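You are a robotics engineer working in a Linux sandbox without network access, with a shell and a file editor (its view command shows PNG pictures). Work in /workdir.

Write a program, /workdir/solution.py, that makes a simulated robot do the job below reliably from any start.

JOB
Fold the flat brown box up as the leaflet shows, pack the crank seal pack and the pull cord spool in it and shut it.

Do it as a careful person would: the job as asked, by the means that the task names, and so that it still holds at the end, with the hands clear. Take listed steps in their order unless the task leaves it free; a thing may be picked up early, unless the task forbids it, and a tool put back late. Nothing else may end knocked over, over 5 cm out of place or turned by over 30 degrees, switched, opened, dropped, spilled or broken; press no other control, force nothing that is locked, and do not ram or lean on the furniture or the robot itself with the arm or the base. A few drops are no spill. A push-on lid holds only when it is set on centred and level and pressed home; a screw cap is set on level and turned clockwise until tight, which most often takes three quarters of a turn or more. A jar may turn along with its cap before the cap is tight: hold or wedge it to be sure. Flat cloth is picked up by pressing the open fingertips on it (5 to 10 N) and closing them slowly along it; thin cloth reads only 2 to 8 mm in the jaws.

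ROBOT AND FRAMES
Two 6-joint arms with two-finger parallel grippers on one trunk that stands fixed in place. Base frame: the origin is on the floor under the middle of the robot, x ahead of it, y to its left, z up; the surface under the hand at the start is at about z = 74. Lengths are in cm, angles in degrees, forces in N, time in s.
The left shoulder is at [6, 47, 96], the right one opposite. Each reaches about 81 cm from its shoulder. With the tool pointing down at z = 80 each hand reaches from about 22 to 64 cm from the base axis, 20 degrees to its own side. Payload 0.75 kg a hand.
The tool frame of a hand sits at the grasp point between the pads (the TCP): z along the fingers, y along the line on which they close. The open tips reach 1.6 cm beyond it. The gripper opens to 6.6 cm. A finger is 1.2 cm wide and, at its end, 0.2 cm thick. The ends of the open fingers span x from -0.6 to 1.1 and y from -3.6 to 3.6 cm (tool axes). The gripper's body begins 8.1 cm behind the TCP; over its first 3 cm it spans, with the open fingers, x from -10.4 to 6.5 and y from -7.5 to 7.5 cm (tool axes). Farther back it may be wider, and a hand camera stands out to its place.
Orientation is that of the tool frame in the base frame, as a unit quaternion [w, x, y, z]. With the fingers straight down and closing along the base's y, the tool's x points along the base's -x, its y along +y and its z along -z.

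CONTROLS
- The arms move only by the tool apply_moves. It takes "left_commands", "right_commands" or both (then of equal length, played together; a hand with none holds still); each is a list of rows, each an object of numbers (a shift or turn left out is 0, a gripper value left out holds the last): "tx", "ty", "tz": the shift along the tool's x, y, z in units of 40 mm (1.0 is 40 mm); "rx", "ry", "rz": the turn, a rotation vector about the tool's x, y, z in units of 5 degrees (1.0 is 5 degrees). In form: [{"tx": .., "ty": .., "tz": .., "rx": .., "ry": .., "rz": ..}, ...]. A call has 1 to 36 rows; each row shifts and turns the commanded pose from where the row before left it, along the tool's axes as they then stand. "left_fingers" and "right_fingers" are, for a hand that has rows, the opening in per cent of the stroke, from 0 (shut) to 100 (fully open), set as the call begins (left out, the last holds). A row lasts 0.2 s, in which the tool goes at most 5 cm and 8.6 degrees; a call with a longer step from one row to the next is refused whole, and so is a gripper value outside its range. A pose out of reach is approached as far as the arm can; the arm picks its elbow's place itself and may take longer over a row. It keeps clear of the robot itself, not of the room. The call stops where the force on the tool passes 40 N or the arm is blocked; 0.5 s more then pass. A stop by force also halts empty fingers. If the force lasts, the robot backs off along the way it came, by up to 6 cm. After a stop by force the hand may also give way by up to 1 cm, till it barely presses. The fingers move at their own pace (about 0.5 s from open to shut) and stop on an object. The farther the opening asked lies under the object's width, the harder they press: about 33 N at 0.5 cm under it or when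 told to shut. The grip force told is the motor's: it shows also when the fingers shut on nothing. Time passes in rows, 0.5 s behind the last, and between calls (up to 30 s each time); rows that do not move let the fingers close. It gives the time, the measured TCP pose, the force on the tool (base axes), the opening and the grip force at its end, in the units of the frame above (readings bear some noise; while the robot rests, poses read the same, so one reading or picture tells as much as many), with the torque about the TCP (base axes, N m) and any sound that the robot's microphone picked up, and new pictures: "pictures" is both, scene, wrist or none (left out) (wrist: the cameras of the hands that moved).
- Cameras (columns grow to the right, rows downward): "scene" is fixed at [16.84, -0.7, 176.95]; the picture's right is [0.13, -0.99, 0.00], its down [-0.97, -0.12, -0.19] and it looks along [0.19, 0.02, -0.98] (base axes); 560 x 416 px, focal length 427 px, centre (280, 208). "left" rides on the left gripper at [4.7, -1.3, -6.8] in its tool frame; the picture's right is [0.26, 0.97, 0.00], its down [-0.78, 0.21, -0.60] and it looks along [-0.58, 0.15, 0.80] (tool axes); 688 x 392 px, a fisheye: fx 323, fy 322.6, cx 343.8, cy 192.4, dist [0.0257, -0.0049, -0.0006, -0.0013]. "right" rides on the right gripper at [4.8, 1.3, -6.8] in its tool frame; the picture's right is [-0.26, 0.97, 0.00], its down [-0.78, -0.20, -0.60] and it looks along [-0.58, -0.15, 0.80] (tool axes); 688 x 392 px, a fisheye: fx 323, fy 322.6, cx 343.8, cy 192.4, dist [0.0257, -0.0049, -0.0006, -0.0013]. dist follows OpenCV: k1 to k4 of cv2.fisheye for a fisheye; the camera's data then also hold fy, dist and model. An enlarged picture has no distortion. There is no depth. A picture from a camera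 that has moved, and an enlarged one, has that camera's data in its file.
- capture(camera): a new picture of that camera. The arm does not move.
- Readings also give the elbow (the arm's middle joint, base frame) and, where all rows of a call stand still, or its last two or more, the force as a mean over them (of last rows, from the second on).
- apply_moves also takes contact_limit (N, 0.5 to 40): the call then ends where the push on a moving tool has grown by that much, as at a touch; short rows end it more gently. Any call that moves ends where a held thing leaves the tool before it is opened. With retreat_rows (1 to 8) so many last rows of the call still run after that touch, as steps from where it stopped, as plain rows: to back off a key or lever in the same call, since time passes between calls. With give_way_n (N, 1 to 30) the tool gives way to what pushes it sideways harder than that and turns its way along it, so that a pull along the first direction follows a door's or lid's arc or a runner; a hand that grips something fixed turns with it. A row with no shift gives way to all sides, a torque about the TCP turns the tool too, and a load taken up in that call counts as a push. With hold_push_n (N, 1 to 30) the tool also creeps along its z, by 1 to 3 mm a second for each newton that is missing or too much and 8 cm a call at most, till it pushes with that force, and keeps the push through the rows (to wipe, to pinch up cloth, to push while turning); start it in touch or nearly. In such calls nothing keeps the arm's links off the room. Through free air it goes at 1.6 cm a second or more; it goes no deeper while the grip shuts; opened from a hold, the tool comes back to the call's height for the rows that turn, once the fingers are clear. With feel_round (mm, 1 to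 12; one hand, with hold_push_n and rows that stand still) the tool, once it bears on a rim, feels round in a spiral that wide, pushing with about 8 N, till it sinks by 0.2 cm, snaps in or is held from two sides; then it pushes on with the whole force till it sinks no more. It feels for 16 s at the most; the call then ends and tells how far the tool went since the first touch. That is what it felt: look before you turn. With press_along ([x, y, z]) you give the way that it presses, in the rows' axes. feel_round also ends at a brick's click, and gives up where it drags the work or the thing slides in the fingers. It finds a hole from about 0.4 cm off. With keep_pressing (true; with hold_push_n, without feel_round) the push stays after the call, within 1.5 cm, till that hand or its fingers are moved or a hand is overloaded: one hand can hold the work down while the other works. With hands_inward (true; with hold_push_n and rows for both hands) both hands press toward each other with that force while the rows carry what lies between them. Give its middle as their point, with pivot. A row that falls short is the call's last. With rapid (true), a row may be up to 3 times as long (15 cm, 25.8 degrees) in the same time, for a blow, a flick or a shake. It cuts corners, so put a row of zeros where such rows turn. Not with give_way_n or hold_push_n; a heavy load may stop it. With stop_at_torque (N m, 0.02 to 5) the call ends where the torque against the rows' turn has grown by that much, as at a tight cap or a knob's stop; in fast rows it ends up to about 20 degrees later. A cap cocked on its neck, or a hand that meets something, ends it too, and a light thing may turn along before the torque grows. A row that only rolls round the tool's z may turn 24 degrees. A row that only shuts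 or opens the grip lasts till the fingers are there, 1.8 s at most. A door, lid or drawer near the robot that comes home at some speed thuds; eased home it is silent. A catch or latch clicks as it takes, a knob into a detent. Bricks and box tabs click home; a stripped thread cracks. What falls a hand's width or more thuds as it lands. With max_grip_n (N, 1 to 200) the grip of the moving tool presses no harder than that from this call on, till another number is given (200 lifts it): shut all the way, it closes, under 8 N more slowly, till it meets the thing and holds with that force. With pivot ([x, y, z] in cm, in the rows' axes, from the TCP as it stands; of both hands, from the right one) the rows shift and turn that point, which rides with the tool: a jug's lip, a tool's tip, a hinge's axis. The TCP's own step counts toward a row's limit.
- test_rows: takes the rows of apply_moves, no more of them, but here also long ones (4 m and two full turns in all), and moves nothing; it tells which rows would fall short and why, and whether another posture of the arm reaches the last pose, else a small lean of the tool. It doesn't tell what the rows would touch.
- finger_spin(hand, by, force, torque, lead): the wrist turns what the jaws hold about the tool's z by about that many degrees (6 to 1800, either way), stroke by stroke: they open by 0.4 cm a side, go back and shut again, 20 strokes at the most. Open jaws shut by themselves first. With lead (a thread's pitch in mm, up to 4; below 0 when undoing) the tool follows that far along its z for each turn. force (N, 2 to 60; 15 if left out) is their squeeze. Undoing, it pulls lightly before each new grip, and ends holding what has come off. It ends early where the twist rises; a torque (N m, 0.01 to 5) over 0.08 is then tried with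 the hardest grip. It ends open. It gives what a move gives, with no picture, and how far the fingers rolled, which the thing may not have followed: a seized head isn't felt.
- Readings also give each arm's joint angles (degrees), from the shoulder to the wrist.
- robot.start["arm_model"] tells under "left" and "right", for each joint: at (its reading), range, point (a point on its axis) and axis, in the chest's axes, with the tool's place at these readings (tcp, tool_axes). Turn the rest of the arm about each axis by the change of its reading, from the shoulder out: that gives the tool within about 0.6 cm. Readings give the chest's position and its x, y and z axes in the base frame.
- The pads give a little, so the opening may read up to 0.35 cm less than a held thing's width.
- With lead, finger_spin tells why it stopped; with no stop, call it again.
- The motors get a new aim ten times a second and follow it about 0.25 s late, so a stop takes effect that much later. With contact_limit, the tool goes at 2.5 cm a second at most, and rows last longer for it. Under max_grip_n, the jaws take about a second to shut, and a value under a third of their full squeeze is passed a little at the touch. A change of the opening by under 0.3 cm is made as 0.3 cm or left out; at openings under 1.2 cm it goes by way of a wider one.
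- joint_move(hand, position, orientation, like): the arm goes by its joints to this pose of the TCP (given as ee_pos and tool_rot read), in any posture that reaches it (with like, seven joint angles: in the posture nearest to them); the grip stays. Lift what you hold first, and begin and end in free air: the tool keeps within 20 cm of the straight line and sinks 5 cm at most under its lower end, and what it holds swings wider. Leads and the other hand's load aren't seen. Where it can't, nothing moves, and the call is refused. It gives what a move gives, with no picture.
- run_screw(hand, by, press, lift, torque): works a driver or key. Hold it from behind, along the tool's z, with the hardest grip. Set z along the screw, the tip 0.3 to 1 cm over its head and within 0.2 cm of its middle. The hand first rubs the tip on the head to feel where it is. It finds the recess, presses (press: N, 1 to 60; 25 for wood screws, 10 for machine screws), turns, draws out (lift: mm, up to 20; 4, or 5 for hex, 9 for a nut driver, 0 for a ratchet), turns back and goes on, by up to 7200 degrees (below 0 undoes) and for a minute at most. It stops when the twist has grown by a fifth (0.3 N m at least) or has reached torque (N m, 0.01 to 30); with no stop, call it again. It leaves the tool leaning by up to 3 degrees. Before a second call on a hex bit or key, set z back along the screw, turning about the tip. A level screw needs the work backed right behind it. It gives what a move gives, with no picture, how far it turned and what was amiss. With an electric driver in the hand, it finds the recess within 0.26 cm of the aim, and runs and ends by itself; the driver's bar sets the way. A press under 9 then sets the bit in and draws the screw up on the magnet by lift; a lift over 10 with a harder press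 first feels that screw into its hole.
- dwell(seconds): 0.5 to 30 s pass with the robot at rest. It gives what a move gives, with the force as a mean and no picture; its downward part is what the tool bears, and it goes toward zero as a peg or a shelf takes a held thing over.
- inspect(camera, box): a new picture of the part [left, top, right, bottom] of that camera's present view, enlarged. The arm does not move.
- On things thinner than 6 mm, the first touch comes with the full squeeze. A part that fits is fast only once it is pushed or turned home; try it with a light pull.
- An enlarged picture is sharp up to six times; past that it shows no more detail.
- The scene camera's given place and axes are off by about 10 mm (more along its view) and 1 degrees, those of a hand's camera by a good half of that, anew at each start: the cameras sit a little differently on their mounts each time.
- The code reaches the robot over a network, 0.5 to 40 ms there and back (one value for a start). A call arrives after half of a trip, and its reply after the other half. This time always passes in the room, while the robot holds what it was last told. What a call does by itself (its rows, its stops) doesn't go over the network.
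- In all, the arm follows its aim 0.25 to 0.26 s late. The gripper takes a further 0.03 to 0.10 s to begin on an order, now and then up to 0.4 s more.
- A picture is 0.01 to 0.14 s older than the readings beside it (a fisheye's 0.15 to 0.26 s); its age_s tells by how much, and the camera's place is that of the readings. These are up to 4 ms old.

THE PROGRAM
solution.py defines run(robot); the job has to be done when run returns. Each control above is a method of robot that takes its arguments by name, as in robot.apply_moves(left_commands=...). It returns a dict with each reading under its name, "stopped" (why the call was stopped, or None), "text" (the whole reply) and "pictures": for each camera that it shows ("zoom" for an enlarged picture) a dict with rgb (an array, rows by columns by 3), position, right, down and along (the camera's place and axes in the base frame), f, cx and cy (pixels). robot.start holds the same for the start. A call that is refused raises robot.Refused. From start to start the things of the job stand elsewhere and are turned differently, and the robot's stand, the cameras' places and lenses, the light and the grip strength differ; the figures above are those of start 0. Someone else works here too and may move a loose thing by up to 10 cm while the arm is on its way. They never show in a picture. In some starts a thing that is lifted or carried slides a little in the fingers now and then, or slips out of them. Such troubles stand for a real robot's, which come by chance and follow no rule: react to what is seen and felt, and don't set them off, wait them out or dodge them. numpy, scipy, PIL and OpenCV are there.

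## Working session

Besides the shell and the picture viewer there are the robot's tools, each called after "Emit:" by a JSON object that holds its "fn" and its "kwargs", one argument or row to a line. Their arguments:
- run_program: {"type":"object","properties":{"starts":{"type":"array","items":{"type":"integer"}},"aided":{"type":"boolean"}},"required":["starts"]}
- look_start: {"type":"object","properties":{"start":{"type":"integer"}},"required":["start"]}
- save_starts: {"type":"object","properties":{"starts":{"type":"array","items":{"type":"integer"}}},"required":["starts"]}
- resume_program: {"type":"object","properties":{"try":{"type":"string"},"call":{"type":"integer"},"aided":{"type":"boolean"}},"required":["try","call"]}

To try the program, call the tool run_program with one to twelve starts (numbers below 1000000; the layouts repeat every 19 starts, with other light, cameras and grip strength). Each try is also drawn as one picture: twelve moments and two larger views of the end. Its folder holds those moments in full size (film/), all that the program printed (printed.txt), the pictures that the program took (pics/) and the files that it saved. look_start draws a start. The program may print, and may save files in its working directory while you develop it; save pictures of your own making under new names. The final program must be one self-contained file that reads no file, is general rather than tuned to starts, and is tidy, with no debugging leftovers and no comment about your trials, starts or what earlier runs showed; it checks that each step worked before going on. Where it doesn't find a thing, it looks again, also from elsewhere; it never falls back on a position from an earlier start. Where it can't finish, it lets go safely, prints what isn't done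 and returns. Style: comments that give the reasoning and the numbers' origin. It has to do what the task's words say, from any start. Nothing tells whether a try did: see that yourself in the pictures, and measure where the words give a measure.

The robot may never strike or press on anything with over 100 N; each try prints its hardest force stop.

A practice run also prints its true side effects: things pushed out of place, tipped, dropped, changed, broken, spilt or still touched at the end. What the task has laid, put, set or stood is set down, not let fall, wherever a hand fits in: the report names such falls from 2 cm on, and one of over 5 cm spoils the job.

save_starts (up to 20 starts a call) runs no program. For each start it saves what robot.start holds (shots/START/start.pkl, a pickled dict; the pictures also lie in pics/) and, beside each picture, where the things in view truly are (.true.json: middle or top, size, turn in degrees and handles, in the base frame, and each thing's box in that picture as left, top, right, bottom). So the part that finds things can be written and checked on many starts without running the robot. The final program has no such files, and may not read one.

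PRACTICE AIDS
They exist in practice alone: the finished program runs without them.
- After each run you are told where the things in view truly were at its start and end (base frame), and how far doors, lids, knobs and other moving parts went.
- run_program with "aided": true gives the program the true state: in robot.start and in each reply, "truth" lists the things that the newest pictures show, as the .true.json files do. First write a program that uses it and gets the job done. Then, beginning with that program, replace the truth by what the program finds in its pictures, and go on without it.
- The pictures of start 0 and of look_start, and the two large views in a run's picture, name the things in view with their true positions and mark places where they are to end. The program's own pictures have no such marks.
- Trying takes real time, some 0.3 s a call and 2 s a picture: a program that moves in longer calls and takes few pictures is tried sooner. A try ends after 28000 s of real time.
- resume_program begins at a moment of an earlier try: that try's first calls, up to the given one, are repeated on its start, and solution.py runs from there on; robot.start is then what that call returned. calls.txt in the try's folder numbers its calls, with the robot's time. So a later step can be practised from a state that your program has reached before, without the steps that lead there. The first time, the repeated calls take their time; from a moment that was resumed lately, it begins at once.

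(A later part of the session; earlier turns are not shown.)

View /workdir/runs/068_start110/film.png

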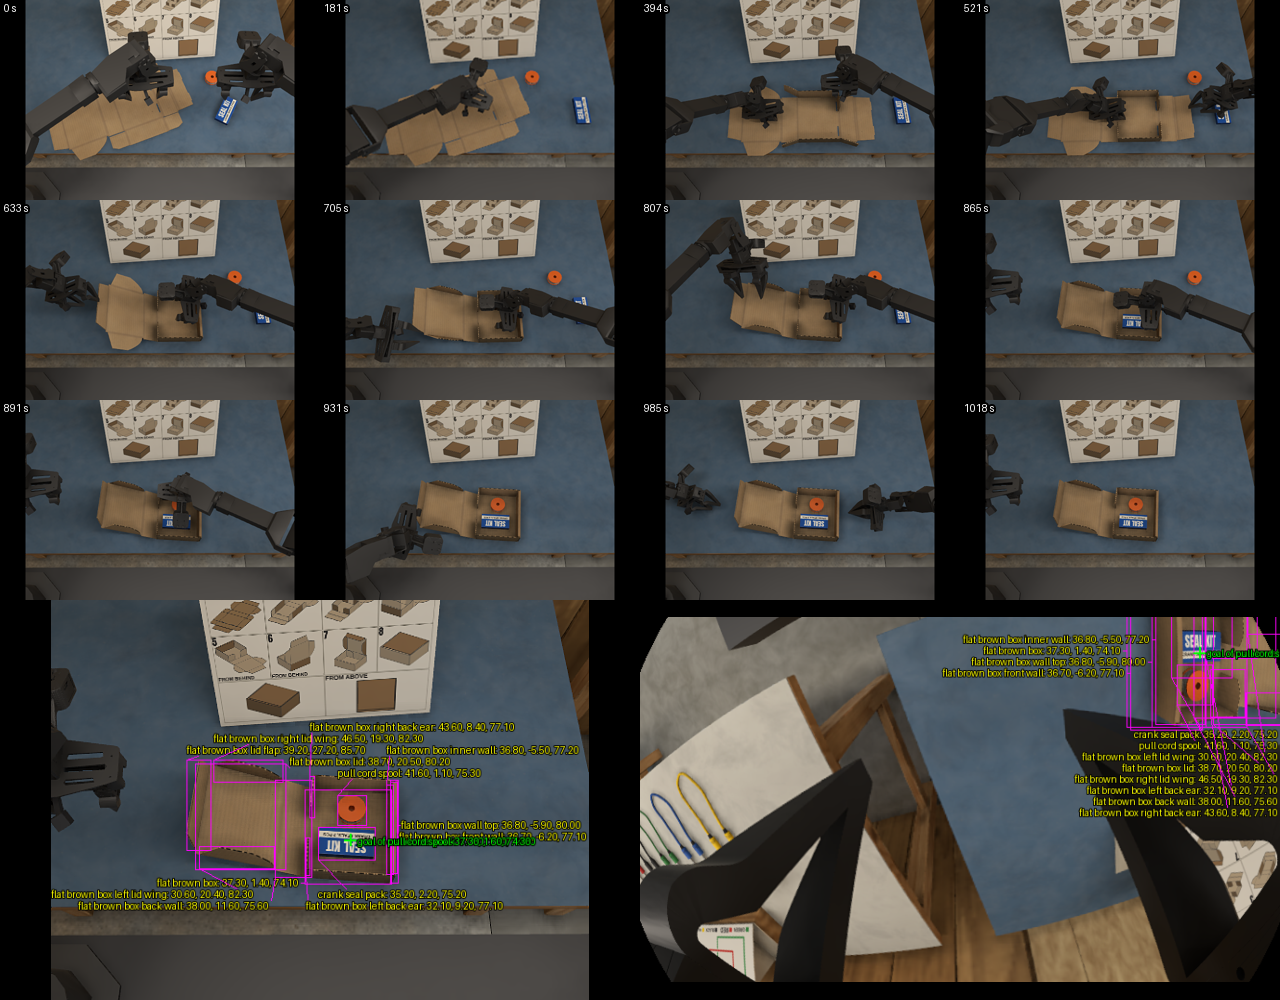

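```bash
cd /workdir && grep -n "def shut_lid" -A 75 src/g_acts.py && grep -n "shut" src/h_steps.py src/l_job.py
```

```text
256:def shut_lid(angles, lean, roll):
257-    """Shut the lid with the wings inside the sides and the flap inside the front wall.
258-
259-    The open left hand takes the back wall and the lid like a V-block. The right first keeps the
260-    box from sliding away, then tucks the flap in, and at last presses the lid home.
261-    `gape` is the lid's angle above level.
262-    """
263-    def left(point, push=(0, 0)):
264-        return station((0, *point), attitude(0, -lean, 0), (0, *push), TIP - (0, OPEN / 2 + 0.13, 0))
265-
266-    def right(point, push=0):
267-        return station((0, *point), attitude(0, 50, roll), (0, push, 0))
268-
269-    def press(z, push=0):
270-        return station((0, -5.5, z), attitude(0, 25, roll), (0, 0, -push))
271-
272-    def under(angle, radius):
273-        c, s = cosd(angle), sind(angle)
274-        return left(vec(HALF_V, CARD / 2) + radius * vec(c, s) + CARD / 2 * vec(s, -c))
275-
276-    def along(gape, distance, above=CARD / 2):
277-        return distance * vec(-cosd(gape), sind(gape)) + above * vec(sind(gape), cosd(gape))
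278-
279-    hinge = vec(HALF_V, 5.94)
280-
281-    def on_lid(gape, distance):
282-        return left(hinge + along(gape, distance), along(gape, 0, -2.5))
283-
284-    def on_flap(gape, flap, off=0.25):
285-        # Nearer the flap's crease than 3 cm, the push would bend the lid down instead.
286-        return hinge + along(gape, LID_LENGTH, 0) + along(gape - flap, np.interp(flap, (60, 112), (3.9, 3.3)), off)
287-
288-    def steady(gape):
289-        return on_lid(gape, 4.3 / cosd(gape))
290-
291-    first, flap = min(angles["back"] + 0.7 * angles["lid"], 70), angles["flap"]
292-    act = Act("left", under(first - 14, 27), OPEN, helper=(right((-11, 7)), 0.0))
293-    act.then(1.2, under(first - 14, 24), under(first - 12, 18), other=[right((-8, 4.3))], free=True)
294-    act.then(1.2, *(under(a, r) for a, r in ((first, 18), (max(first, 55), 17), (70, 14.5), (82, 12), (90, 10.7))))
295-    # The flap's edge clears the front wall from a gape of 22; the finger sinks by some 3 more.
296-    act.then(0.4, *(on_lid(gape, 4.9) for gape in (75, 60, 50, 40, 33)))
297-    act.then(1.5, other=[right((-12, 6)), right(on_flap(30, flap, 2) - (3, 0)), right(on_flap(30, flap, 1.5))])
298-    for gape, angle, push in ((30, flap, 0), (30, 75, 0), (30, 92, 3), (30, 112, 5),
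299-                              (25, 112, 5), (20, 110, 4), (16, 104, 3)):
300-        act.then(0.5, steady(gape + 3 * (gape > 20)), other=[right(on_flap(gape, angle), push)])
301-    # Pressing the lid home on a flap that is still outside would bend that backward for good.
302-    act.then(1, steady(12), other=[right((-14, 9))],
303-             expect={"back": (88, 3), "lid": (83, 5), "flap": (92, 20), "back ear+": (89.5, 0.3), "back ear-": (89.5, 0.3)})
304-    act.then(1, other=[press(11), press(9.5)])
305-    act.then(0.3, steady(8), other=[press(6.1, 2)], wait=22)
306-    act.then(1, left((6, 10)), left((10, 16)))
307-    return act.then(1, other=[press(6.3), press(12)])
308-
309-
310-def grip_side(hand, angles, s, lean, flip):
311-    """Take a standing side by its top, to slide the box."""
312-    side, fingers = "side" + mark(s), (-s * cosd(lean), -SIDE[hand] * sind(lean), 0)
313-
314-    def at(u):
315-        # The grip squares the side up; pulled outward, it would lose some of its fold.
316-        return on_card(angles, side, (s * u, 2 * SIDE[hand], 0), fingers, flip, **{side: 90.5})
317-    return Act(hand, at(19), 3).then(1.5, at(13.4), free=True).then(1, opening=0, wait=3, grip=ONE_CARD)
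318-
319-
320-def above_thing(tilt, z, spot=(0, 0, 0)):
321-    """The jaws across a thing's width, z above its foot; `tilt` leans the hand along its length."""
322-    return station((spot[0], spot[1], z + 0.5 * abs(sind(tilt))), rot_z(spot[2]) @ attitude(tilt, 0, 0))
323-
324-
325-# The pack is 5 wide and the spool 5.2; the pads give by up to 0.35.
326-ONE_THING = (4.3, 5.6)
327-# Carrying heights of the fingertips: clear of the other thing, and of the box's walls.
328-CARRY_LOW, CARRY_HIGH = 3.7, 8.0
329-
330-
331-def eyeing_thing(tilt, spot=(0, 0, 0)):
src/h_steps.py:128:def shut_step():
src/h_steps.py:129:    return Step("shut the lid", lambda angles: [(None, shut_lid(angles, 48, roll)) for roll in (90, -90)],
src/h_steps.py:137:            pack_step(PACK), pack_step(SPOOL), shut_step()]
src/l_job.py:165:        print("The box is folded, packed and shut.")
```

```bash
cd /workdir; ls runs | tail -30
```

```text
063_start35
064_start28
064_start31
064_start32
064_start37
064_start57
064_start58
064_start59
064_start63
064_start65
064_start67
064_start71
064_start72
065_start26
065_start57
065_start63
066_start57
067_start63
068_start100
068_start101
068_start102
068_start103
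068_start104
068_start105
068_start106
068_start107
068_start108
068_start109
068_start110
068_start111
```

```bash
cd /workdir && ls runs/068_start110 runs/068_start110/film; sed -n 528,548p runs/068_start110/calls.txt | cut -c1-260; cat runs/068_start110/printed.txt | tail; echo; cat runs/068_start105/printed.txt | tail; sed -n 1,140p src/h_steps.py
```

```text
runs/068_start110:
calls.txt
film
film.png
pics
printed.txt
solution.py

runs/068_start110/film:
00_0s.png
01_181s.png
02_394s.png
03_521s.png
04_633s.png
05_705s.png
06_807s.png
07_865s.png
08_891s.png
09_931s.png
10_985s.png
11_1018s.png
528 891.1 s capture
529 894.1 s apply_moves
530 898.2 s apply_moves
531 899.2 s dwell
532 899.3 s capture
533 899.3 s capture
534 899.4 s capture
535 902.2 s apply_moves
536 903.0 s apply_moves
537 903.9 s apply_moves
538 905.2 s apply_moves
539 906.9 s apply_moves
540 908.0 s apply_moves
541 908.9 s apply_moves
542 910.0 s apply_moves
543 911.3 s apply_moves
544 913.2 s apply_moves
545 914.5 s apply_moves
546 915.5 s dwell
547 915.5 s capture
548 915.5 s capture
Trouble: the left hand was stopped (stopped in row 9 (left hand): the force on the tool passed its limit at 40 N (the readings are from after the stop); the commanded pose is now the measured one)
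Trouble: the left hand was stopped (stopped in row 9 (left hand): the force on the tool passed its limit at 40 N (the readings are from after the stop); the commanded pose is now the measured one)
Trouble: the left hand was stopped (stopped in row 6 (left hand): the force on the tool passed its limit at 40 N (the readings are from after the stop); the commanded pose is now the measured one)
Trouble: failed to shut the lid
Not done: shut the lid

Trouble: the left hand was stopped (stopped in row 2 (right hand): the force on the tool passed its limit at 40 N (the readings are from after the stop); the commanded pose is now the measured one)
Trouble: the left hand was stopped (stopped in row 8 (left hand): the force on the tool passed its limit at 40 N (the readings are from after the stop); the commanded pose is now the measured one)
Trouble: the left hand was stopped (stopped in row 5 (left hand): the force on the tool passed its limit at 46 N (the readings are from after the stop); the commanded pose is now the measured one)
Trouble: the left hand was stopped (stopped in row 6 (left hand): the force on the tool passed its limit at 40 N (the readings are from after the stop); the commanded pose is now the measured one)
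Trouble: failed to shut the lid
Not done: shut the lid
from g_acts import *  #dev


# ---------------------------------------------------------------- the leaflet's steps

class Step:
    """One step of the job.

    ways(angles) lists the ways to do it, the best first, as (hold or None, act). `result` has
    the angles that it should leave, first those of the creases that it works on (`worked` of
    them), which are then measured to `within` degrees; with None there, grip and sound tell more
    than the cameras can. gain(angles) is how far the step has got; it is repeated till that
    reaches `wanted`, and after `tries` goes `least` will do.
    """

    def __init__(self, name, ways, result, wanted, least=None, gain=None, worked=1, within=2.5, tries=4):
        self.name, self.ways, self.result, self.within, self.tries = name, ways, result, within, tries
        self.title = "pack the " + name if name in CORNERS else name
        self.creases = list(result)[:worked]
        self.gain = gain or (lambda angles: angles[self.creases[0]])
        self.wanted, self.least = wanted, wanted if least is None else least


def side_steps(s):
    side, name = "side" + mark(s), "the far side" if s > 0 else "the near side"

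    def ways(stroke):
        return lambda angles: [
            (hold(OTHER[hand], (-3.5 * s, -3 * own), leans, 21 - 2 * s),
             stroke(hand, side_swing(hand, s, lean, roll), angles[side]))
            for lean in (18, 33) for roll in (-90, 90) for hand, own in SIDE.items()
            for leans in ((3 + 7 * s, 32 * own, 0), (15, 48 * own, 90 * own))]

    # Under 86 degrees, the ears stand in the way of the front wall's roll.
    return [Step("lift " + name, ways(lift_side), {side: 32}, 25, within=4, tries=12),
            Step("fold up " + name, ways(fold_side), {side: 89, "front ear" + mark(s): -30, "back ear" + mark(s): -30},
                 86, 83, within=1, tries=3)]


def ear_step(s, t):
    def ways(angles):
        holds = {"left": [hold("left", (0, 15), (0, -25, 0), 15), hold("left", (-3 * s, 22), (10, -35, 0), 15)],
                 "right": [hold("right", (0, -15), (0, 25, 0), 15), hold("right", (-4 * s, -18), (10, 40, 90), 15)]}
        acts = [fold_ear(hand, angles, s, t, flip) for hand in HANDS for flip in (1, -1)]
        return [(holds[OTHER[act.hand]][i], act) for i in (0, 1) for act in acts]

    # Once in, an ear is card against card to the cameras: they only show that it is no longer out.
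    ear = ("back ear" if t > 0 else "front ear") + mark(s)
    name = f"fold in the {'far' if s > 0 else 'near'} {ear[:-1]}"
    return Step(name, ways, {ear: 87, "side" + mark(s): 88.5}, 70, within=None)


def edge_height(panel, v):
    return lambda angles: on_panel(angles, panel, 0, v)[2] - CARD / 2


# Once the tabs are in their slots, they hold the front wall, the front ears and the sides so.
LOCKED = {"front": 89.6, "top": 81, "inner": 98.5, "front ear+": 89.6, "front ear-": 89.6, "side+": 89.3, "side-": 89.3}


def front_steps():
    held = hold("left", (0, 4.5), (0, -40, 0), 20)
    height = edge_height("inner", -19.77)

    def lift(angles):
        # The inner wall bends at its two top creases, 6.2 cm from its edge.
        return [(held, pry("right", Swing(attitude(0, 14, 0), (0, -13.57), (0, -1)), 6.2, height(angles), 50, 12))]

    def stand(_):
        return [(held, raise_wall("right", Swing(attitude(0, 40, 0), (0, -HALF_V), (0, -1)), 12.12, 9.5, 2.5))]

    return [Step("lift the front wall's edge", lift, {"top": 13, "inner": 3}, 1.0, gain=height, within=4, tries=7),
            Step("stand the front wall up", stand, {"front": 45, "top": 13, "inner": 3}, 33, within=4),
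            Step("roll the front wall over the ears", lambda angles: [(held, roll_front(angles))],
                 LOCKED, 2, 1, gain=lambda facts: facts["clicks"], worked=3, within=None)]


def back_steps():
    holds = [hold("right", (0, v), leans, 22) for v, leans in ((-1, (0, 15, 0)), (1, (15, 20, 0)))]
    height = edge_height("flap", 32.67)

    def lift(angles):
        # Unguarded, the whole lid would rise and spring back, unless the edge were pushed with some 20 N.
        swings = [Swing(attitude(0, -10, roll), (0, 27.17), (0, 1), guard=True) for roll in (0, 180)]
        acts = [pry("left", swing, 5.5, height(angles), 46, 14) for swing in swings]
        return [(held, act) for act in acts for held in holds]

    def stand(_):
        acts = [raise_wall("left", Swing(attitude(0, -35, roll), (0, HALF_V), (0, 1)), 25.02, 21.5, 1) for roll in (0, 180)]
        return [(held, act) for act in acts for held in holds]

    return [Step("lift the lid's edge", lift, {"flap": 16}, 1.0, gain=height, within=4, tries=7),
            Step("stand the back wall up", stand, {"back": 36, "flap": 17, "lid": 0}, 24, within=1.5)]


def lid_holds(v, force):
    return [hold("right", (0, v), (0, lean, roll), force, OPEN) for lean in (22, 31) for roll in (90, -90)]


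def wing_steps(s):
    wing, name = "wing" + mark(s), "the far wing" if s > 0 else "the near wing"

    def ways(stroke, tilts):
        return lambda angles: [(held, act) for act in [stroke(angles, s, tilt, -1) for tilt in tilts]
                               for held in lid_holds(1, 26)]

    return [Step("turn up " + name, ways(turn_wing, (30, 20) if s > 0 else (15, 25)), {wing: 65}, 52, within=4),
            Step("fold in " + name, ways(pinch_wing, (14, 22)), {wing: 94.5, "back": 32}, 89.5, 86.5, within=1.5)]


def flap_step():
    def ways(angles):
        acts = [turn_flap(angles, tilt, -1) for tilt in (25, 12, 35)]
        return [(held, act) for act in acts for held in lid_holds(-1.5, 22)]
    return Step("fold in the lid's flap", ways, {"flap": 57}, 45, within=3)


# Where the things go (u, v, turn): clear of each other, the fingers, the wings and the flap.
SPOTS_IN_BOX = {PACK: (-2.2, 0.4, 90), SPOOL: (3.9, 0.2, 0)}


def pack_step(name):
    u, v, turn = SPOTS_IN_BOX[name]
    acts = [set_down("right", tilt, CARD, (u, v, turn + flip)) for tilt in (0, 15, -15) for flip in (0, 180)]
    return Step(name, lambda angles: [(None, act) for act in acts], {}, 0, tries=6)


def shut_step():
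    return Step("shut the lid", lambda angles: [(None, shut_lid(angles, 48, roll)) for roll in (90, -90)],
                {"lid": 91, "back": 89, "flap": 86}, 175, 172, gain=lambda angles: angles["lid"] + angles["back"],
                worked=2, within=2, tries=3)


def all_steps():
    return [*side_steps(1), *side_steps(-1), *(ear_step(s, t) for t in (-1, 1) for s in (1, -1)),
            *front_steps(), *back_steps(), *wing_steps(1), *wing_steps(-1), flap_step(),
            pack_step(PACK), pack_step(SPOOL), shut_step()]
```

```bash
cd /workdir && cat src/dev.py; cat dev/mk.sh; cat src/l_job.py
```

```text
"""development hooks: logging, truth, checkpoints"""
import numpy as np,pickle,json,builtins,cv2,os,time,traceback
np.set_printoptions(precision=2,suppress=True,linewidth=250)
def log(*a):
    with open('log.txt','a') as f: print(*a,file=f)
builtins.log=log
NAMES={'front wall':'front','wall top':'top','inner wall':'inner','back wall':'back','lid wing':'wing','lid flap':'flap'}
class Proxy:
    def __init__(s,robot,n0=0):
        s._r=robot; s.start=robot.start; s.Refused=robot.Refused; s.n=n0; s.T={}; s.A={}; s.fresh=set(); s.t=robot.start.get('time_s',0); s.note(robot.start)
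    def note(s,r):
        s.t=r.get('time_s',s.t)
        for t in r.get('truth') or []:
            s.T[t['name']]=t
            if 'now' in t and t['name'].startswith('flat'):
                n=t['name'][15:]; m='+' if n.startswith('right') else '-' if n.startswith('left') else ''
                n=n.replace('right ','').replace('left ',''); n=NAMES.get(n,n)+m; s.A[n]=t['now']; s.fresh.add(n)
    def place(s,name='flat brown box'):
        t=s.T.get(name); return None if t is None else np.array([*t['centre'][:2],t['yaw']])
    def __getattr__(s,k):
        f=getattr(s._r,k)
        def call(**kw):
            s.n+=1; r=f(**kw); s.note(r); return r
        return call
def short(n): return n.replace('front ear','fe').replace('back ear','be')
def trace(rig,paths):
    from f_rig import compose,invert,on_table,TIP
    r=rig.reply; ex=[l[:200] for l in r['text'].split('\n') if not l.startswith(('left_','right_','time_s','chest','left joints','right joints','stops so','truth'))and l.strip()]
    s='#%d t%.0f n%d'%(rig.robot.n,r['time_s'],len(next(iter(paths.values()))))
    for h in paths:
        a=rig.arms[h]; B=invert(on_table(rig.scene.place)); p,R=compose(B,a.true_pose(a.goal)); g=p+R@TIP
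        s+=f' {h[0].upper()}{g} e{(lambda t:t[0]+t[1]@TIP)(compose(B,a.true_pose()))-g} F{np.round(B[1]@a.force).astype(int)} o{a.opening:.1f}'
    rb=rig.robot; old=getattr(rb,'oldA',{}) if 'oldA' in rb.__dict__ else {}
    ch={short(k):v for k,v in rb.A.items() if abs(v-old.get(k,0))>1}
    if ch: s+=' '+' '.join('%s=%.0f'%kv for kv in ch.items()); rb.oldA={**old,**{k:v for k,v in rb.A.items() if short(k) in ch}}
    P=rb.place()
    if P is not None and ('oldP' not in rb.__dict__ or np.abs((P-rb.oldP)/(1,1,4)).max()>.29): s+=' box%s'%P; rb.oldP=P
    log(s,*ex)
builtins.trace=trace
def overlay(v,state,name=None):
    from f_rig import silhouette,match_silhouette,nudge,CREASES,ANGLES
    pose=nudge(v.box_pose(state),v.slack); A=dict(zip(CREASES,state[ANGLES])); im=(255*(v.picture.rgb/255).clip(0,1)**.75).astype('u1')
    for x in silhouette(v.picture,pose,A)[2]: cv2.circle(im,tuple(np.int32(np.round(x))),1,(255,0,0),-1)
    for x in match_silhouette(v.picture,pose,A,2)[2]: cv2.circle(im,tuple(np.int32(np.round(x))),1,(0,255,0),-1)
    if name: os.makedirs('ov',exist_ok=True); cv2.imwrite('ov/'+name+'.jpg',im[...,::-1])
    return im
def dev_seen(eyes,views,state,cov,surprise,fitting,misfit):
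    from f_rig import PLACE,ANGLES,CREASES,INDEX
    rb=eyes.rig.robot; P=rb.place(); sd=np.sqrt(np.diag(cov))
    s='SEEN #%d %s s%d fit%d mis%.1f %s'%(rb.n,'+'.join(v.camera[0].upper() for v in views),surprise,fitting,misfit,state[PLACE])
    if P is not None: s+=' d%s'%(state[PLACE]-P)
    for c in CREASES:
        a=state[INDEX[c]]; t=rb.A.get(c); was=eyes.scene.doubt(c)
        if was>2.9 or abs(a-eyes.scene.state[INDEX[c]])>1.5 or (t is not None and abs(a-t)>2.5): s+=' %s %.1f~%.1f'%(short(c),a,sd[INDEX[c]])+('(%.1f)'%t if t is not None else '')
    log(s,'cpu%.0f'%time.process_time())
    for v in views: overlay(v,state,'%04d_%d%s'%(rb.n,surprise,v.camera))
builtins.dev_seen=dev_seen
def dev_spotted(eyes,name,views,found):
    P=eyes.rig.robot.place(name); old=eyes.room.things.get(name)
    if len(views)>1 or old is None or found and found[1]>.45 and np.linalg.norm((found[0]-old)[:2])>1:
        log('SPOT #%d'%eyes.rig.robot.n,name[-5:],'+'.join(v.camera[0].upper() for v in views),found and (found[0],round(float(found[1]),2)),P)
builtins.dev_spotted=dev_spotted
def checkpoint(job):
    rig=job.rig; rb=rig.robot; os.makedirs('cp',exist_ok=True)
    d=dict(state=job.scene.state,cov=job.scene.cov,arms={h:a.__dict__ for h,a in rig.arms.items()},room=job.room.__dict__,clicks=rig.clicks,holding=rig.holding,todo=[s.name for s in job.todo],parked=job.planner.parked,locked=job.scene.locked,n=rb.n,T=rb.T,A=rb.A)
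    pickle.dump(d,open('cp/%d.pkl'%rb.n,'wb'))
    log('\nSTEP',job.todo[0].name,'call',rb.n,'t%.0f'%rb.t,'cpu%.0f'%time.process_time(),{short(k):round(v) for k,v in rb.A.items() if abs(v)>1})
builtins.checkpoint=checkpoint
def resume(robot,run,call):
    from l_job import Job,all_steps
    d=pickle.load(open(f'/workdir/runs/{run}/cp/{call}.pkl','rb')); rb=Proxy(robot,call); now=rb.start
    rb.start=pickle.load(open(f'/workdir/runs/{run}/start.pkl','rb')); pickle.dump(rb.start,open('start.pkl','wb'))
    job=Job(rb); rig=job.rig; rb.T={**d['T'],**rb.T}; rb.A={**d['A'],**rb.A}
    for h,a in rig.arms.items(): a.__dict__.update({k:v for k,v in d['arms'][h].items() if k!='rest'})
    job.scene.adopt(d['state']); job.scene.cov=d['cov']; job.room.__dict__.update(d['room']); rig.clicks=d['clicks']; rig.holding=d['holding']; job.planner.parked=d['parked']; job.scene.locked=d.get('locked',set())
    S={s.name:s for s in all_steps()}; job.todo=[S[n] for n in d['todo']]; return job
def force_abort():
    import f_rig
    real=f_rig.Rig.move; done=[]
    def move(self,speed,stations,*a,**k):
        if speed==0.12 and not done: done.append(1); raise f_rig.Trouble('forced abort')
        return real(self,speed,stations,*a,**k)
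    f_rig.Rig.move=move
def main(robot,run=None,call=None,steps=None,fresh=None,abort=()):
    import l_job
    if any(os.getcwd().endswith('start%d'%n) for n in abort): force_abort()
    if robot.start['time_s']<.5 and run is not None: run,steps=None,fresh
    try:
        if run is None:
            pickle.dump({k:v for k,v in robot.start.items()},open('start.pkl','wb')); rb=Proxy(robot)
            if steps is None: return l_job.run(rb)
            job=l_job.Job(rb); job.attempt(job.begin)
        else:
            if not isinstance(run,str):
                T=lambda r,c: float([l.split()[1] for l in open(f'/workdir/runs/{r}/calls.txt') if l.split()[0]==str(c)][0])
                run,call=min(run,key=lambda rc: abs(T(*rc)-robot.start['time_s']))
            job=resume(robot,run,call)
        stop=len(job.todo)-(99 if steps is None else steps); real=checkpoint
        def cp(j):
            real(j)
            if len(j.todo)<=stop: raise SystemExit
        builtins.checkpoint=cp
        try: job.attempt(job.work); job.attempt(job.rig.clear_away); print('left',len(job.todo)); job.rig.take(job.rig.robot.dwell(seconds=20)); job.rig.views('scene'); log('FINAL',job.rig.robot.A)
        except SystemExit: pass
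    except Exception:
        log(traceback.format_exc()); print(traceback.format_exc()[-600:])
    finally: log('END cpu%.0f'%time.process_time())
# usage: mk.sh "args of dev.main"   -> dev solution.py working on a frozen copy of src
n=$(date +%H%M%S); mkdir -p /workdir/frozen; rm -rf /workdir/frozen/$n; cp -r /workdir/src /workdir/frozen/$n
cat > /workdir/solution.py <<F
import sys
sys.path.insert(0,'/workdir/frozen/$n')
import dev
def run(robot): dev.main(robot,$1)
F
from k_move import *  #dev


# ---------------------------------------------------------------- the job

class Job:
    def __init__(self, robot):
        self.rig = Rig(robot)
        self.scene, self.room = self.rig.scene, self.rig.room
        self.eyes, self.planner = Eyes(self.rig), Planner(self.rig)
        self.porter = Porter(self.rig, self.eyes, self.planner)
        self.todo = all_steps()

    def begin(self):
        self.eyes.survey()
        # The leaflet leaves it free which side goes up first.
        orders = self.todo, self.todo[2:4] + self.todo[:2] + self.todo[4:]
        self.todo = min(orders, key=lambda steps: self.planner.plan(steps, self.scene.angles, self.scene.place)[0])

    def work(self):
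        while self.todo:
            step = self.todo[0]
            checkpoint(self)  #dev
            (self.pack if step.name in CORNERS else self.fold)(step)
            self.todo.pop(0)

    def attempt(self, action, *arguments):
        """Do something that may go wrong. If it does, the hands let go and the answer is None."""
        mishaps = Trouble, self.rig.robot.Refused
        try:
            return action(*arguments) or True
        except mishaps as trouble:
            print("Trouble:", trouble)
            log("TROUBLE", trouble)  #dev
            with contextlib.suppress(*mishaps):
                self.rig.free_hands()

    def arrange(self, step):
        """Slide the box and move things aside till a step can be done; returns its ways and their costs."""
        planner, slides = self.planner, 0
        for _ in range(14):
            place, angles = self.scene.place.copy(), self.scene.angles
            cost, places, aside = planner.plan(self.todo, angles, place)
            weighed = planner.weigh(step, angles, place[None])
            costs = planner.without(weighed, [step.name])[:, 0]
            log("PLAN", round(cost, 2), places[0], aside, costs)  #dev
            target = places[0]
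            # A slide that ended near its target, or the third one, has done enough if the step is in reach.
            settled = (target is place and not aside) or (slides > 0 and apart(target, place) < 2) or slides > 2
            if settled and costs.min() < np.inf:
                return weighed[0], costs
            if cost == np.inf:
                break
            if aside:
                self.porter.park(aside[0], places)
                continue
            there = planner.without(planner.weigh(step, angles, target[None]), [step.name])
            if apart(target, place) > 0.8 and there.min() < np.inf and self.porter.slide(target, places):
                slides += 1
            else:
                planner.rule_out(step, target, 2.2)
        raise Trouble(f"no place found for the box from which to {step.title}")

    def press(self, held):
        """Hold the box down in the given way, or let it go; False if things weren't where they were thought to be."""
        rig = self.rig
        if held is not rig.holding:
            rig.let_go()
            if held:
                rig.approach(held, self.scene.place)
                if not self.eyes.look(held.hand):
                    return False
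                rig.holding = held
                rig.perform(held, self.scene.place)
        return True

    def set_up(self, step, failures):
        """Bring the box and the hands to a step's start. Returns the number of the way chosen and its act."""
        for _ in range(5):
            ways, costs = self.arrange(step)
            number = int(np.argmin([cost + 0.4 * failures.count(i) for i, cost in enumerate(costs)]))
            held, act = ways[number]
            log("WAY", number, act.hand, costs[number])  #dev
            failures.append(number)
            if self.press(held):
                self.rig.approach(act, self.scene.place)
                if self.eyes.look(*act.starts):
                    return step.ways(self.scene.angles)[number][1]
            failures.pop()
        raise Trouble("the box does not stay where it is seen")

    def gain(self, step, changes=()):
        return step.gain({**self.scene.angles, "clicks": self.rig.clicks, **dict(changes)})

    def fold(self, step):
        """Do a step of the leaflet, measure what came of it, and do it again till that is enough."""
        scene, tried = self.scene, []
        for _ in range(step.tries):
            if self.gain(step) >= step.wanted:
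                return
            act = self.attempt(self.set_up, step, tried)
            if not act:
                self.eyes.look()
                continue
            before, reached = scene.angles, self.gain(step)
            went = self.attempt(self.rig.perform, act, scene.place.copy(), self.eyes.confirm)
            felt = went and step.within is None and self.gain(step, step.result) >= step.wanted
            scene.loosen(0.7 if went else 5, [crease for crease, angle in before.items() if angle > 5])
            scene.unsettle(0.6, 1.5)
            for crease, angle in step.result.items():
                change = angle - before[crease]
                if went and (felt or step.within):
                    scene.expect(crease, angle, 2 if felt else max(6, abs(change) / 2.5))
                else:
                    scene.expect(crease, angle - change / 2, max(6, abs(change) / 2))
            if felt and step.result is LOCKED:
                scene.lock(LOCKED)
            self.eyes.look(*act.starts)
            self.eyes.measure(step.creases, step.within or 8)
            if went and self.gain(step) > reached + 0.2 * step.wanted:
                tried.pop()    # a way that gains ground has not failed
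            log("RESULT", step.name, went, round(self.gain(step), 1))  #dev
        if self.gain(step) < step.least:
            raise Trouble(f"failed to {step.name}")

    def put_in(self, step):
        self.rig.let_go()
        self.eyes.look()
        self.arrange(step)
        name, place = step.name, self.scene.place
        u, v, turn = SPOTS_IN_BOX[name]
        goal = vec(*placed(place[None], vec(u, v, 0)[None])[0, 0, :2], place[2] + turn, 0)
        # If no one grip reaches both the thing and the box, it is first set down on the way.
        # If it cannot even be picked up, the box is in the hand's way and has to go farther off.
        if not (self.porter.carry(name, goal[None]) or self.porter.park(name, [place])):
            thing = self.room.things[name]
            self.planner.rule_out(step, thing, norm(thing[:2] - place[:2]) + 4, np.inf)

    def pack(self, step):
        """Put a thing in the box, and again if it is not then seen on its spot."""
        name = step.name
        for tries_left in reversed(range(step.tries)):
            self.attempt(self.put_in, step)
            p, R = compose(invert(on_table(self.scene.place)), on_table(self.room.things[name]))
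            u, v, turn = SPOTS_IN_BOX[name]
            skew = (name == PACK) * abs(sind(atan2d(R[1, 0], R[0, 0]) - turn))
            corners = p + CORNERS[name] @ R.T
            log("PACKED", name, p, skew)  #dev
            # Within 1 cm of its spot it leaves room for the other thing; at the least it must clear the wings and the flap.
            clear = (np.abs(corners[:, 0]) < 7.6).all() and (np.abs(corners[:, 1] - 0.5) < 6.4).all()
            if clear and (norm(p[:2] - (u, v)) + 5 * skew < 1.2 or tries_left < 3 or name == SPOOL):
                del self.room.things[name]
                return
        raise Trouble(f"failed to pack the {name}")


def run(robot):
    job = Job(robot)
    if job.attempt(job.begin):
        job.attempt(job.work)
    job.attempt(job.rig.clear_away)
    if job.todo:
        print("Not done:", "; ".join(step.title for step in job.todo))
    else:
        print("The box is folded, packed and shut.")
```

```bash
cd /workdir && grep -n "def hand_balls" -B3 -A 32 src/*.py | cut -d- -f3- | head -70; grep -n "^class Act" -A 75 src/f_rig.py src/g_acts.py src/e_room.py | cut -d- -f3- | head -110
```

```text
    return np.vstack([balls, finger_balls(opening, np.arange(0, 5.7, 0.8))])


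src/e_room.py:25:def hand_balls(hand, pose, opening):
    balls = hand_shape(hand, round(opening, 1))
    return np.c_[pose[0] + balls[:, :3] @ pose[1].T, balls[:, 3]]


def arm_balls(arm, q, opening):
    """The hand and forearm at motor angles q as balls in the base frame."""
    elbow, wrist, R = arm.chain(q + arm.offsets(q))
    t = np.linspace(0.15, 1, 7)[:, None]
    return np.vstack([hand_balls(arm.name, (wrist + R[:, 2] * HAND, R), opening),
                      np.c_[wrist + t * (elbow - wrist), np.full(7, 3.4)]])


def ball_gaps(balls, others):
    return (cdist(balls[:, :3], others[:, :3]) - others[:, 3]).min(1) - balls[:, 3]


def deck_gaps(points):
    """The robot refuses to bring a hand within x < 17.9 and z < 83.5, where its own deck is."""
    dx, dz = points[..., 0] - 17.9, points[..., 2] - 83.5
    return np.where((dx > 0) | (dz > 0), np.hypot(np.maximum(dx, 0), np.maximum(dz, 0)), np.maximum(dx, dz))


def thing_gaps(name, place, points):
    p, R = on_table(place)
    local = (points - p) @ R
    if name == PACK:
        aside = np.linalg.norm(np.maximum(np.abs(local[..., :2]) - (5, 2.5), 0), axis=-1)
    else:
        aside = np.maximum(np.linalg.norm(local[..., :2], axis=-1) - 2.6, 0)
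    return np.hypot(aside, np.maximum(local[..., 2] - 2, 0))


src/f_rig.py:17:class Act:
    """What a hand does in one go, in the frame of what it works on.

    It comes to `start` through free air with the jaws `opening` wide and then runs its legs.
    `helper` is the start and opening of the other hand, if that joins in.
    """

    def __init__(self, hand, start, opening, helper=None):
        self.hand, self.legs = hand, []
        self.starts = {hand: (start, opening), **({OTHER[hand]: helper} if helper else {})}
        self.last = {hand: first for hand, (first, _) in self.starts.items()}

    def then(self, speed, *stations, other=None, opening=None, **options):
        """Add a leg through stations, at `speed` cm a row; options are those of Rig.perform."""
        paths = {self.hand: stations, **({OTHER[self.hand]: other} if other else {})}
        self.legs.append((speed, paths, opening, options))
        self.last.update({hand: way[-1] for hand, way in paths.items() if way})
        return self

    def poses(self, hand):
        """Every pose of one hand, with its opening."""
        (pose, _), opening = self.starts[hand]
        poses = [(pose, opening)]
        for _, paths, width, _ in self.legs:
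            opening = opening if width is None or hand != self.hand else width
            poses += [(pose, opening) for pose, _ in paths.get(hand, ())]
        return poses

    def balls(self, hand, first=0):
        """The room that one hand takes up, thinned out to one ball a cubic centimetre."""
        balls = np.vstack([hand_balls(hand, *pose) for pose in self.poses(hand)[first:]])
        return balls[np.unique(np.round(balls), axis=0, return_index=True)[1]]


class Rig:
    """Both arms, moved by true poses, and the cameras."""

    def __init__(self, robot):
        self.robot, self.reply = robot, robot.start
        self.arms = {hand: Arm(hand, robot.start) for hand in HANDS}
        self.scene, self.room = Scene(self.arms), Room()
        self.latest = {c: View(c, robot.start["pictures"][c], self.arms.get(c)) for c in (*HANDS, "scene")}
        self.clicks = 0
        self.holding = None    # the act by which a hand is pressing the box down
        self.jolted = []    # an idle hand whose commanded pose was reset by the other's stop
        self.busy = []    # hands in the middle of an act

    def take(self, reply):
        self.reply = reply
        self.clicks += sum(line.count("click") for line in reply["text"].splitlines() if "heard" in line)
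        for arm in self.arms.values():
            arm.read(reply)

    def play(self, paths, fingers=None, wait=0, free=False, laden=False, **options):
        """Run paths (hand: list of motor angles and push) together; False if they were cut short.

        fingers gives openings in cm; wait adds rows at rest; free says that nothing is touched
        on the way, so that the joints' lag can be learned from it. The robot also stops when card
        merely slides through the jaws; that counts only if the hand is `laden`, meant to hold on.
        """
        asked, paths, self.jolted = list(paths), {**{hand: [] for hand in self.jolted}, **paths}, []
        count = max(max(len(path) for path in paths.values()) + wait, 1)
        paths = {hand: list(path) or [(self.arms[hand].goal, self.arms[hand].push)] for hand, path in paths.items()}
        paths = {hand: path + path[-1:] * (count - len(path)) for hand, path in paths.items()}
        for hand, width in (fingers or {}).items():
            options[hand + "_fingers"] = float(np.clip(100 * width / OPEN, 0, 100))
        before = {hand: self.arms[hand].q for hand in paths}
        for i in range(0, count, 36):
            rows = {hand + "_commands": self.arms[hand].rows(path[i:i + 36]) for hand, path in paths.items()}
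            self.take(self.robot.apply_moves(**rows, **options))
            trace(self, paths)  #dev
            stopped = self.reply["stopped"] or ""
            if stopped or "out of reach" in self.reply["text"]:
                for hand, arm in self.arms.items():
                    if stopped:
                        arm.reset_command()
```

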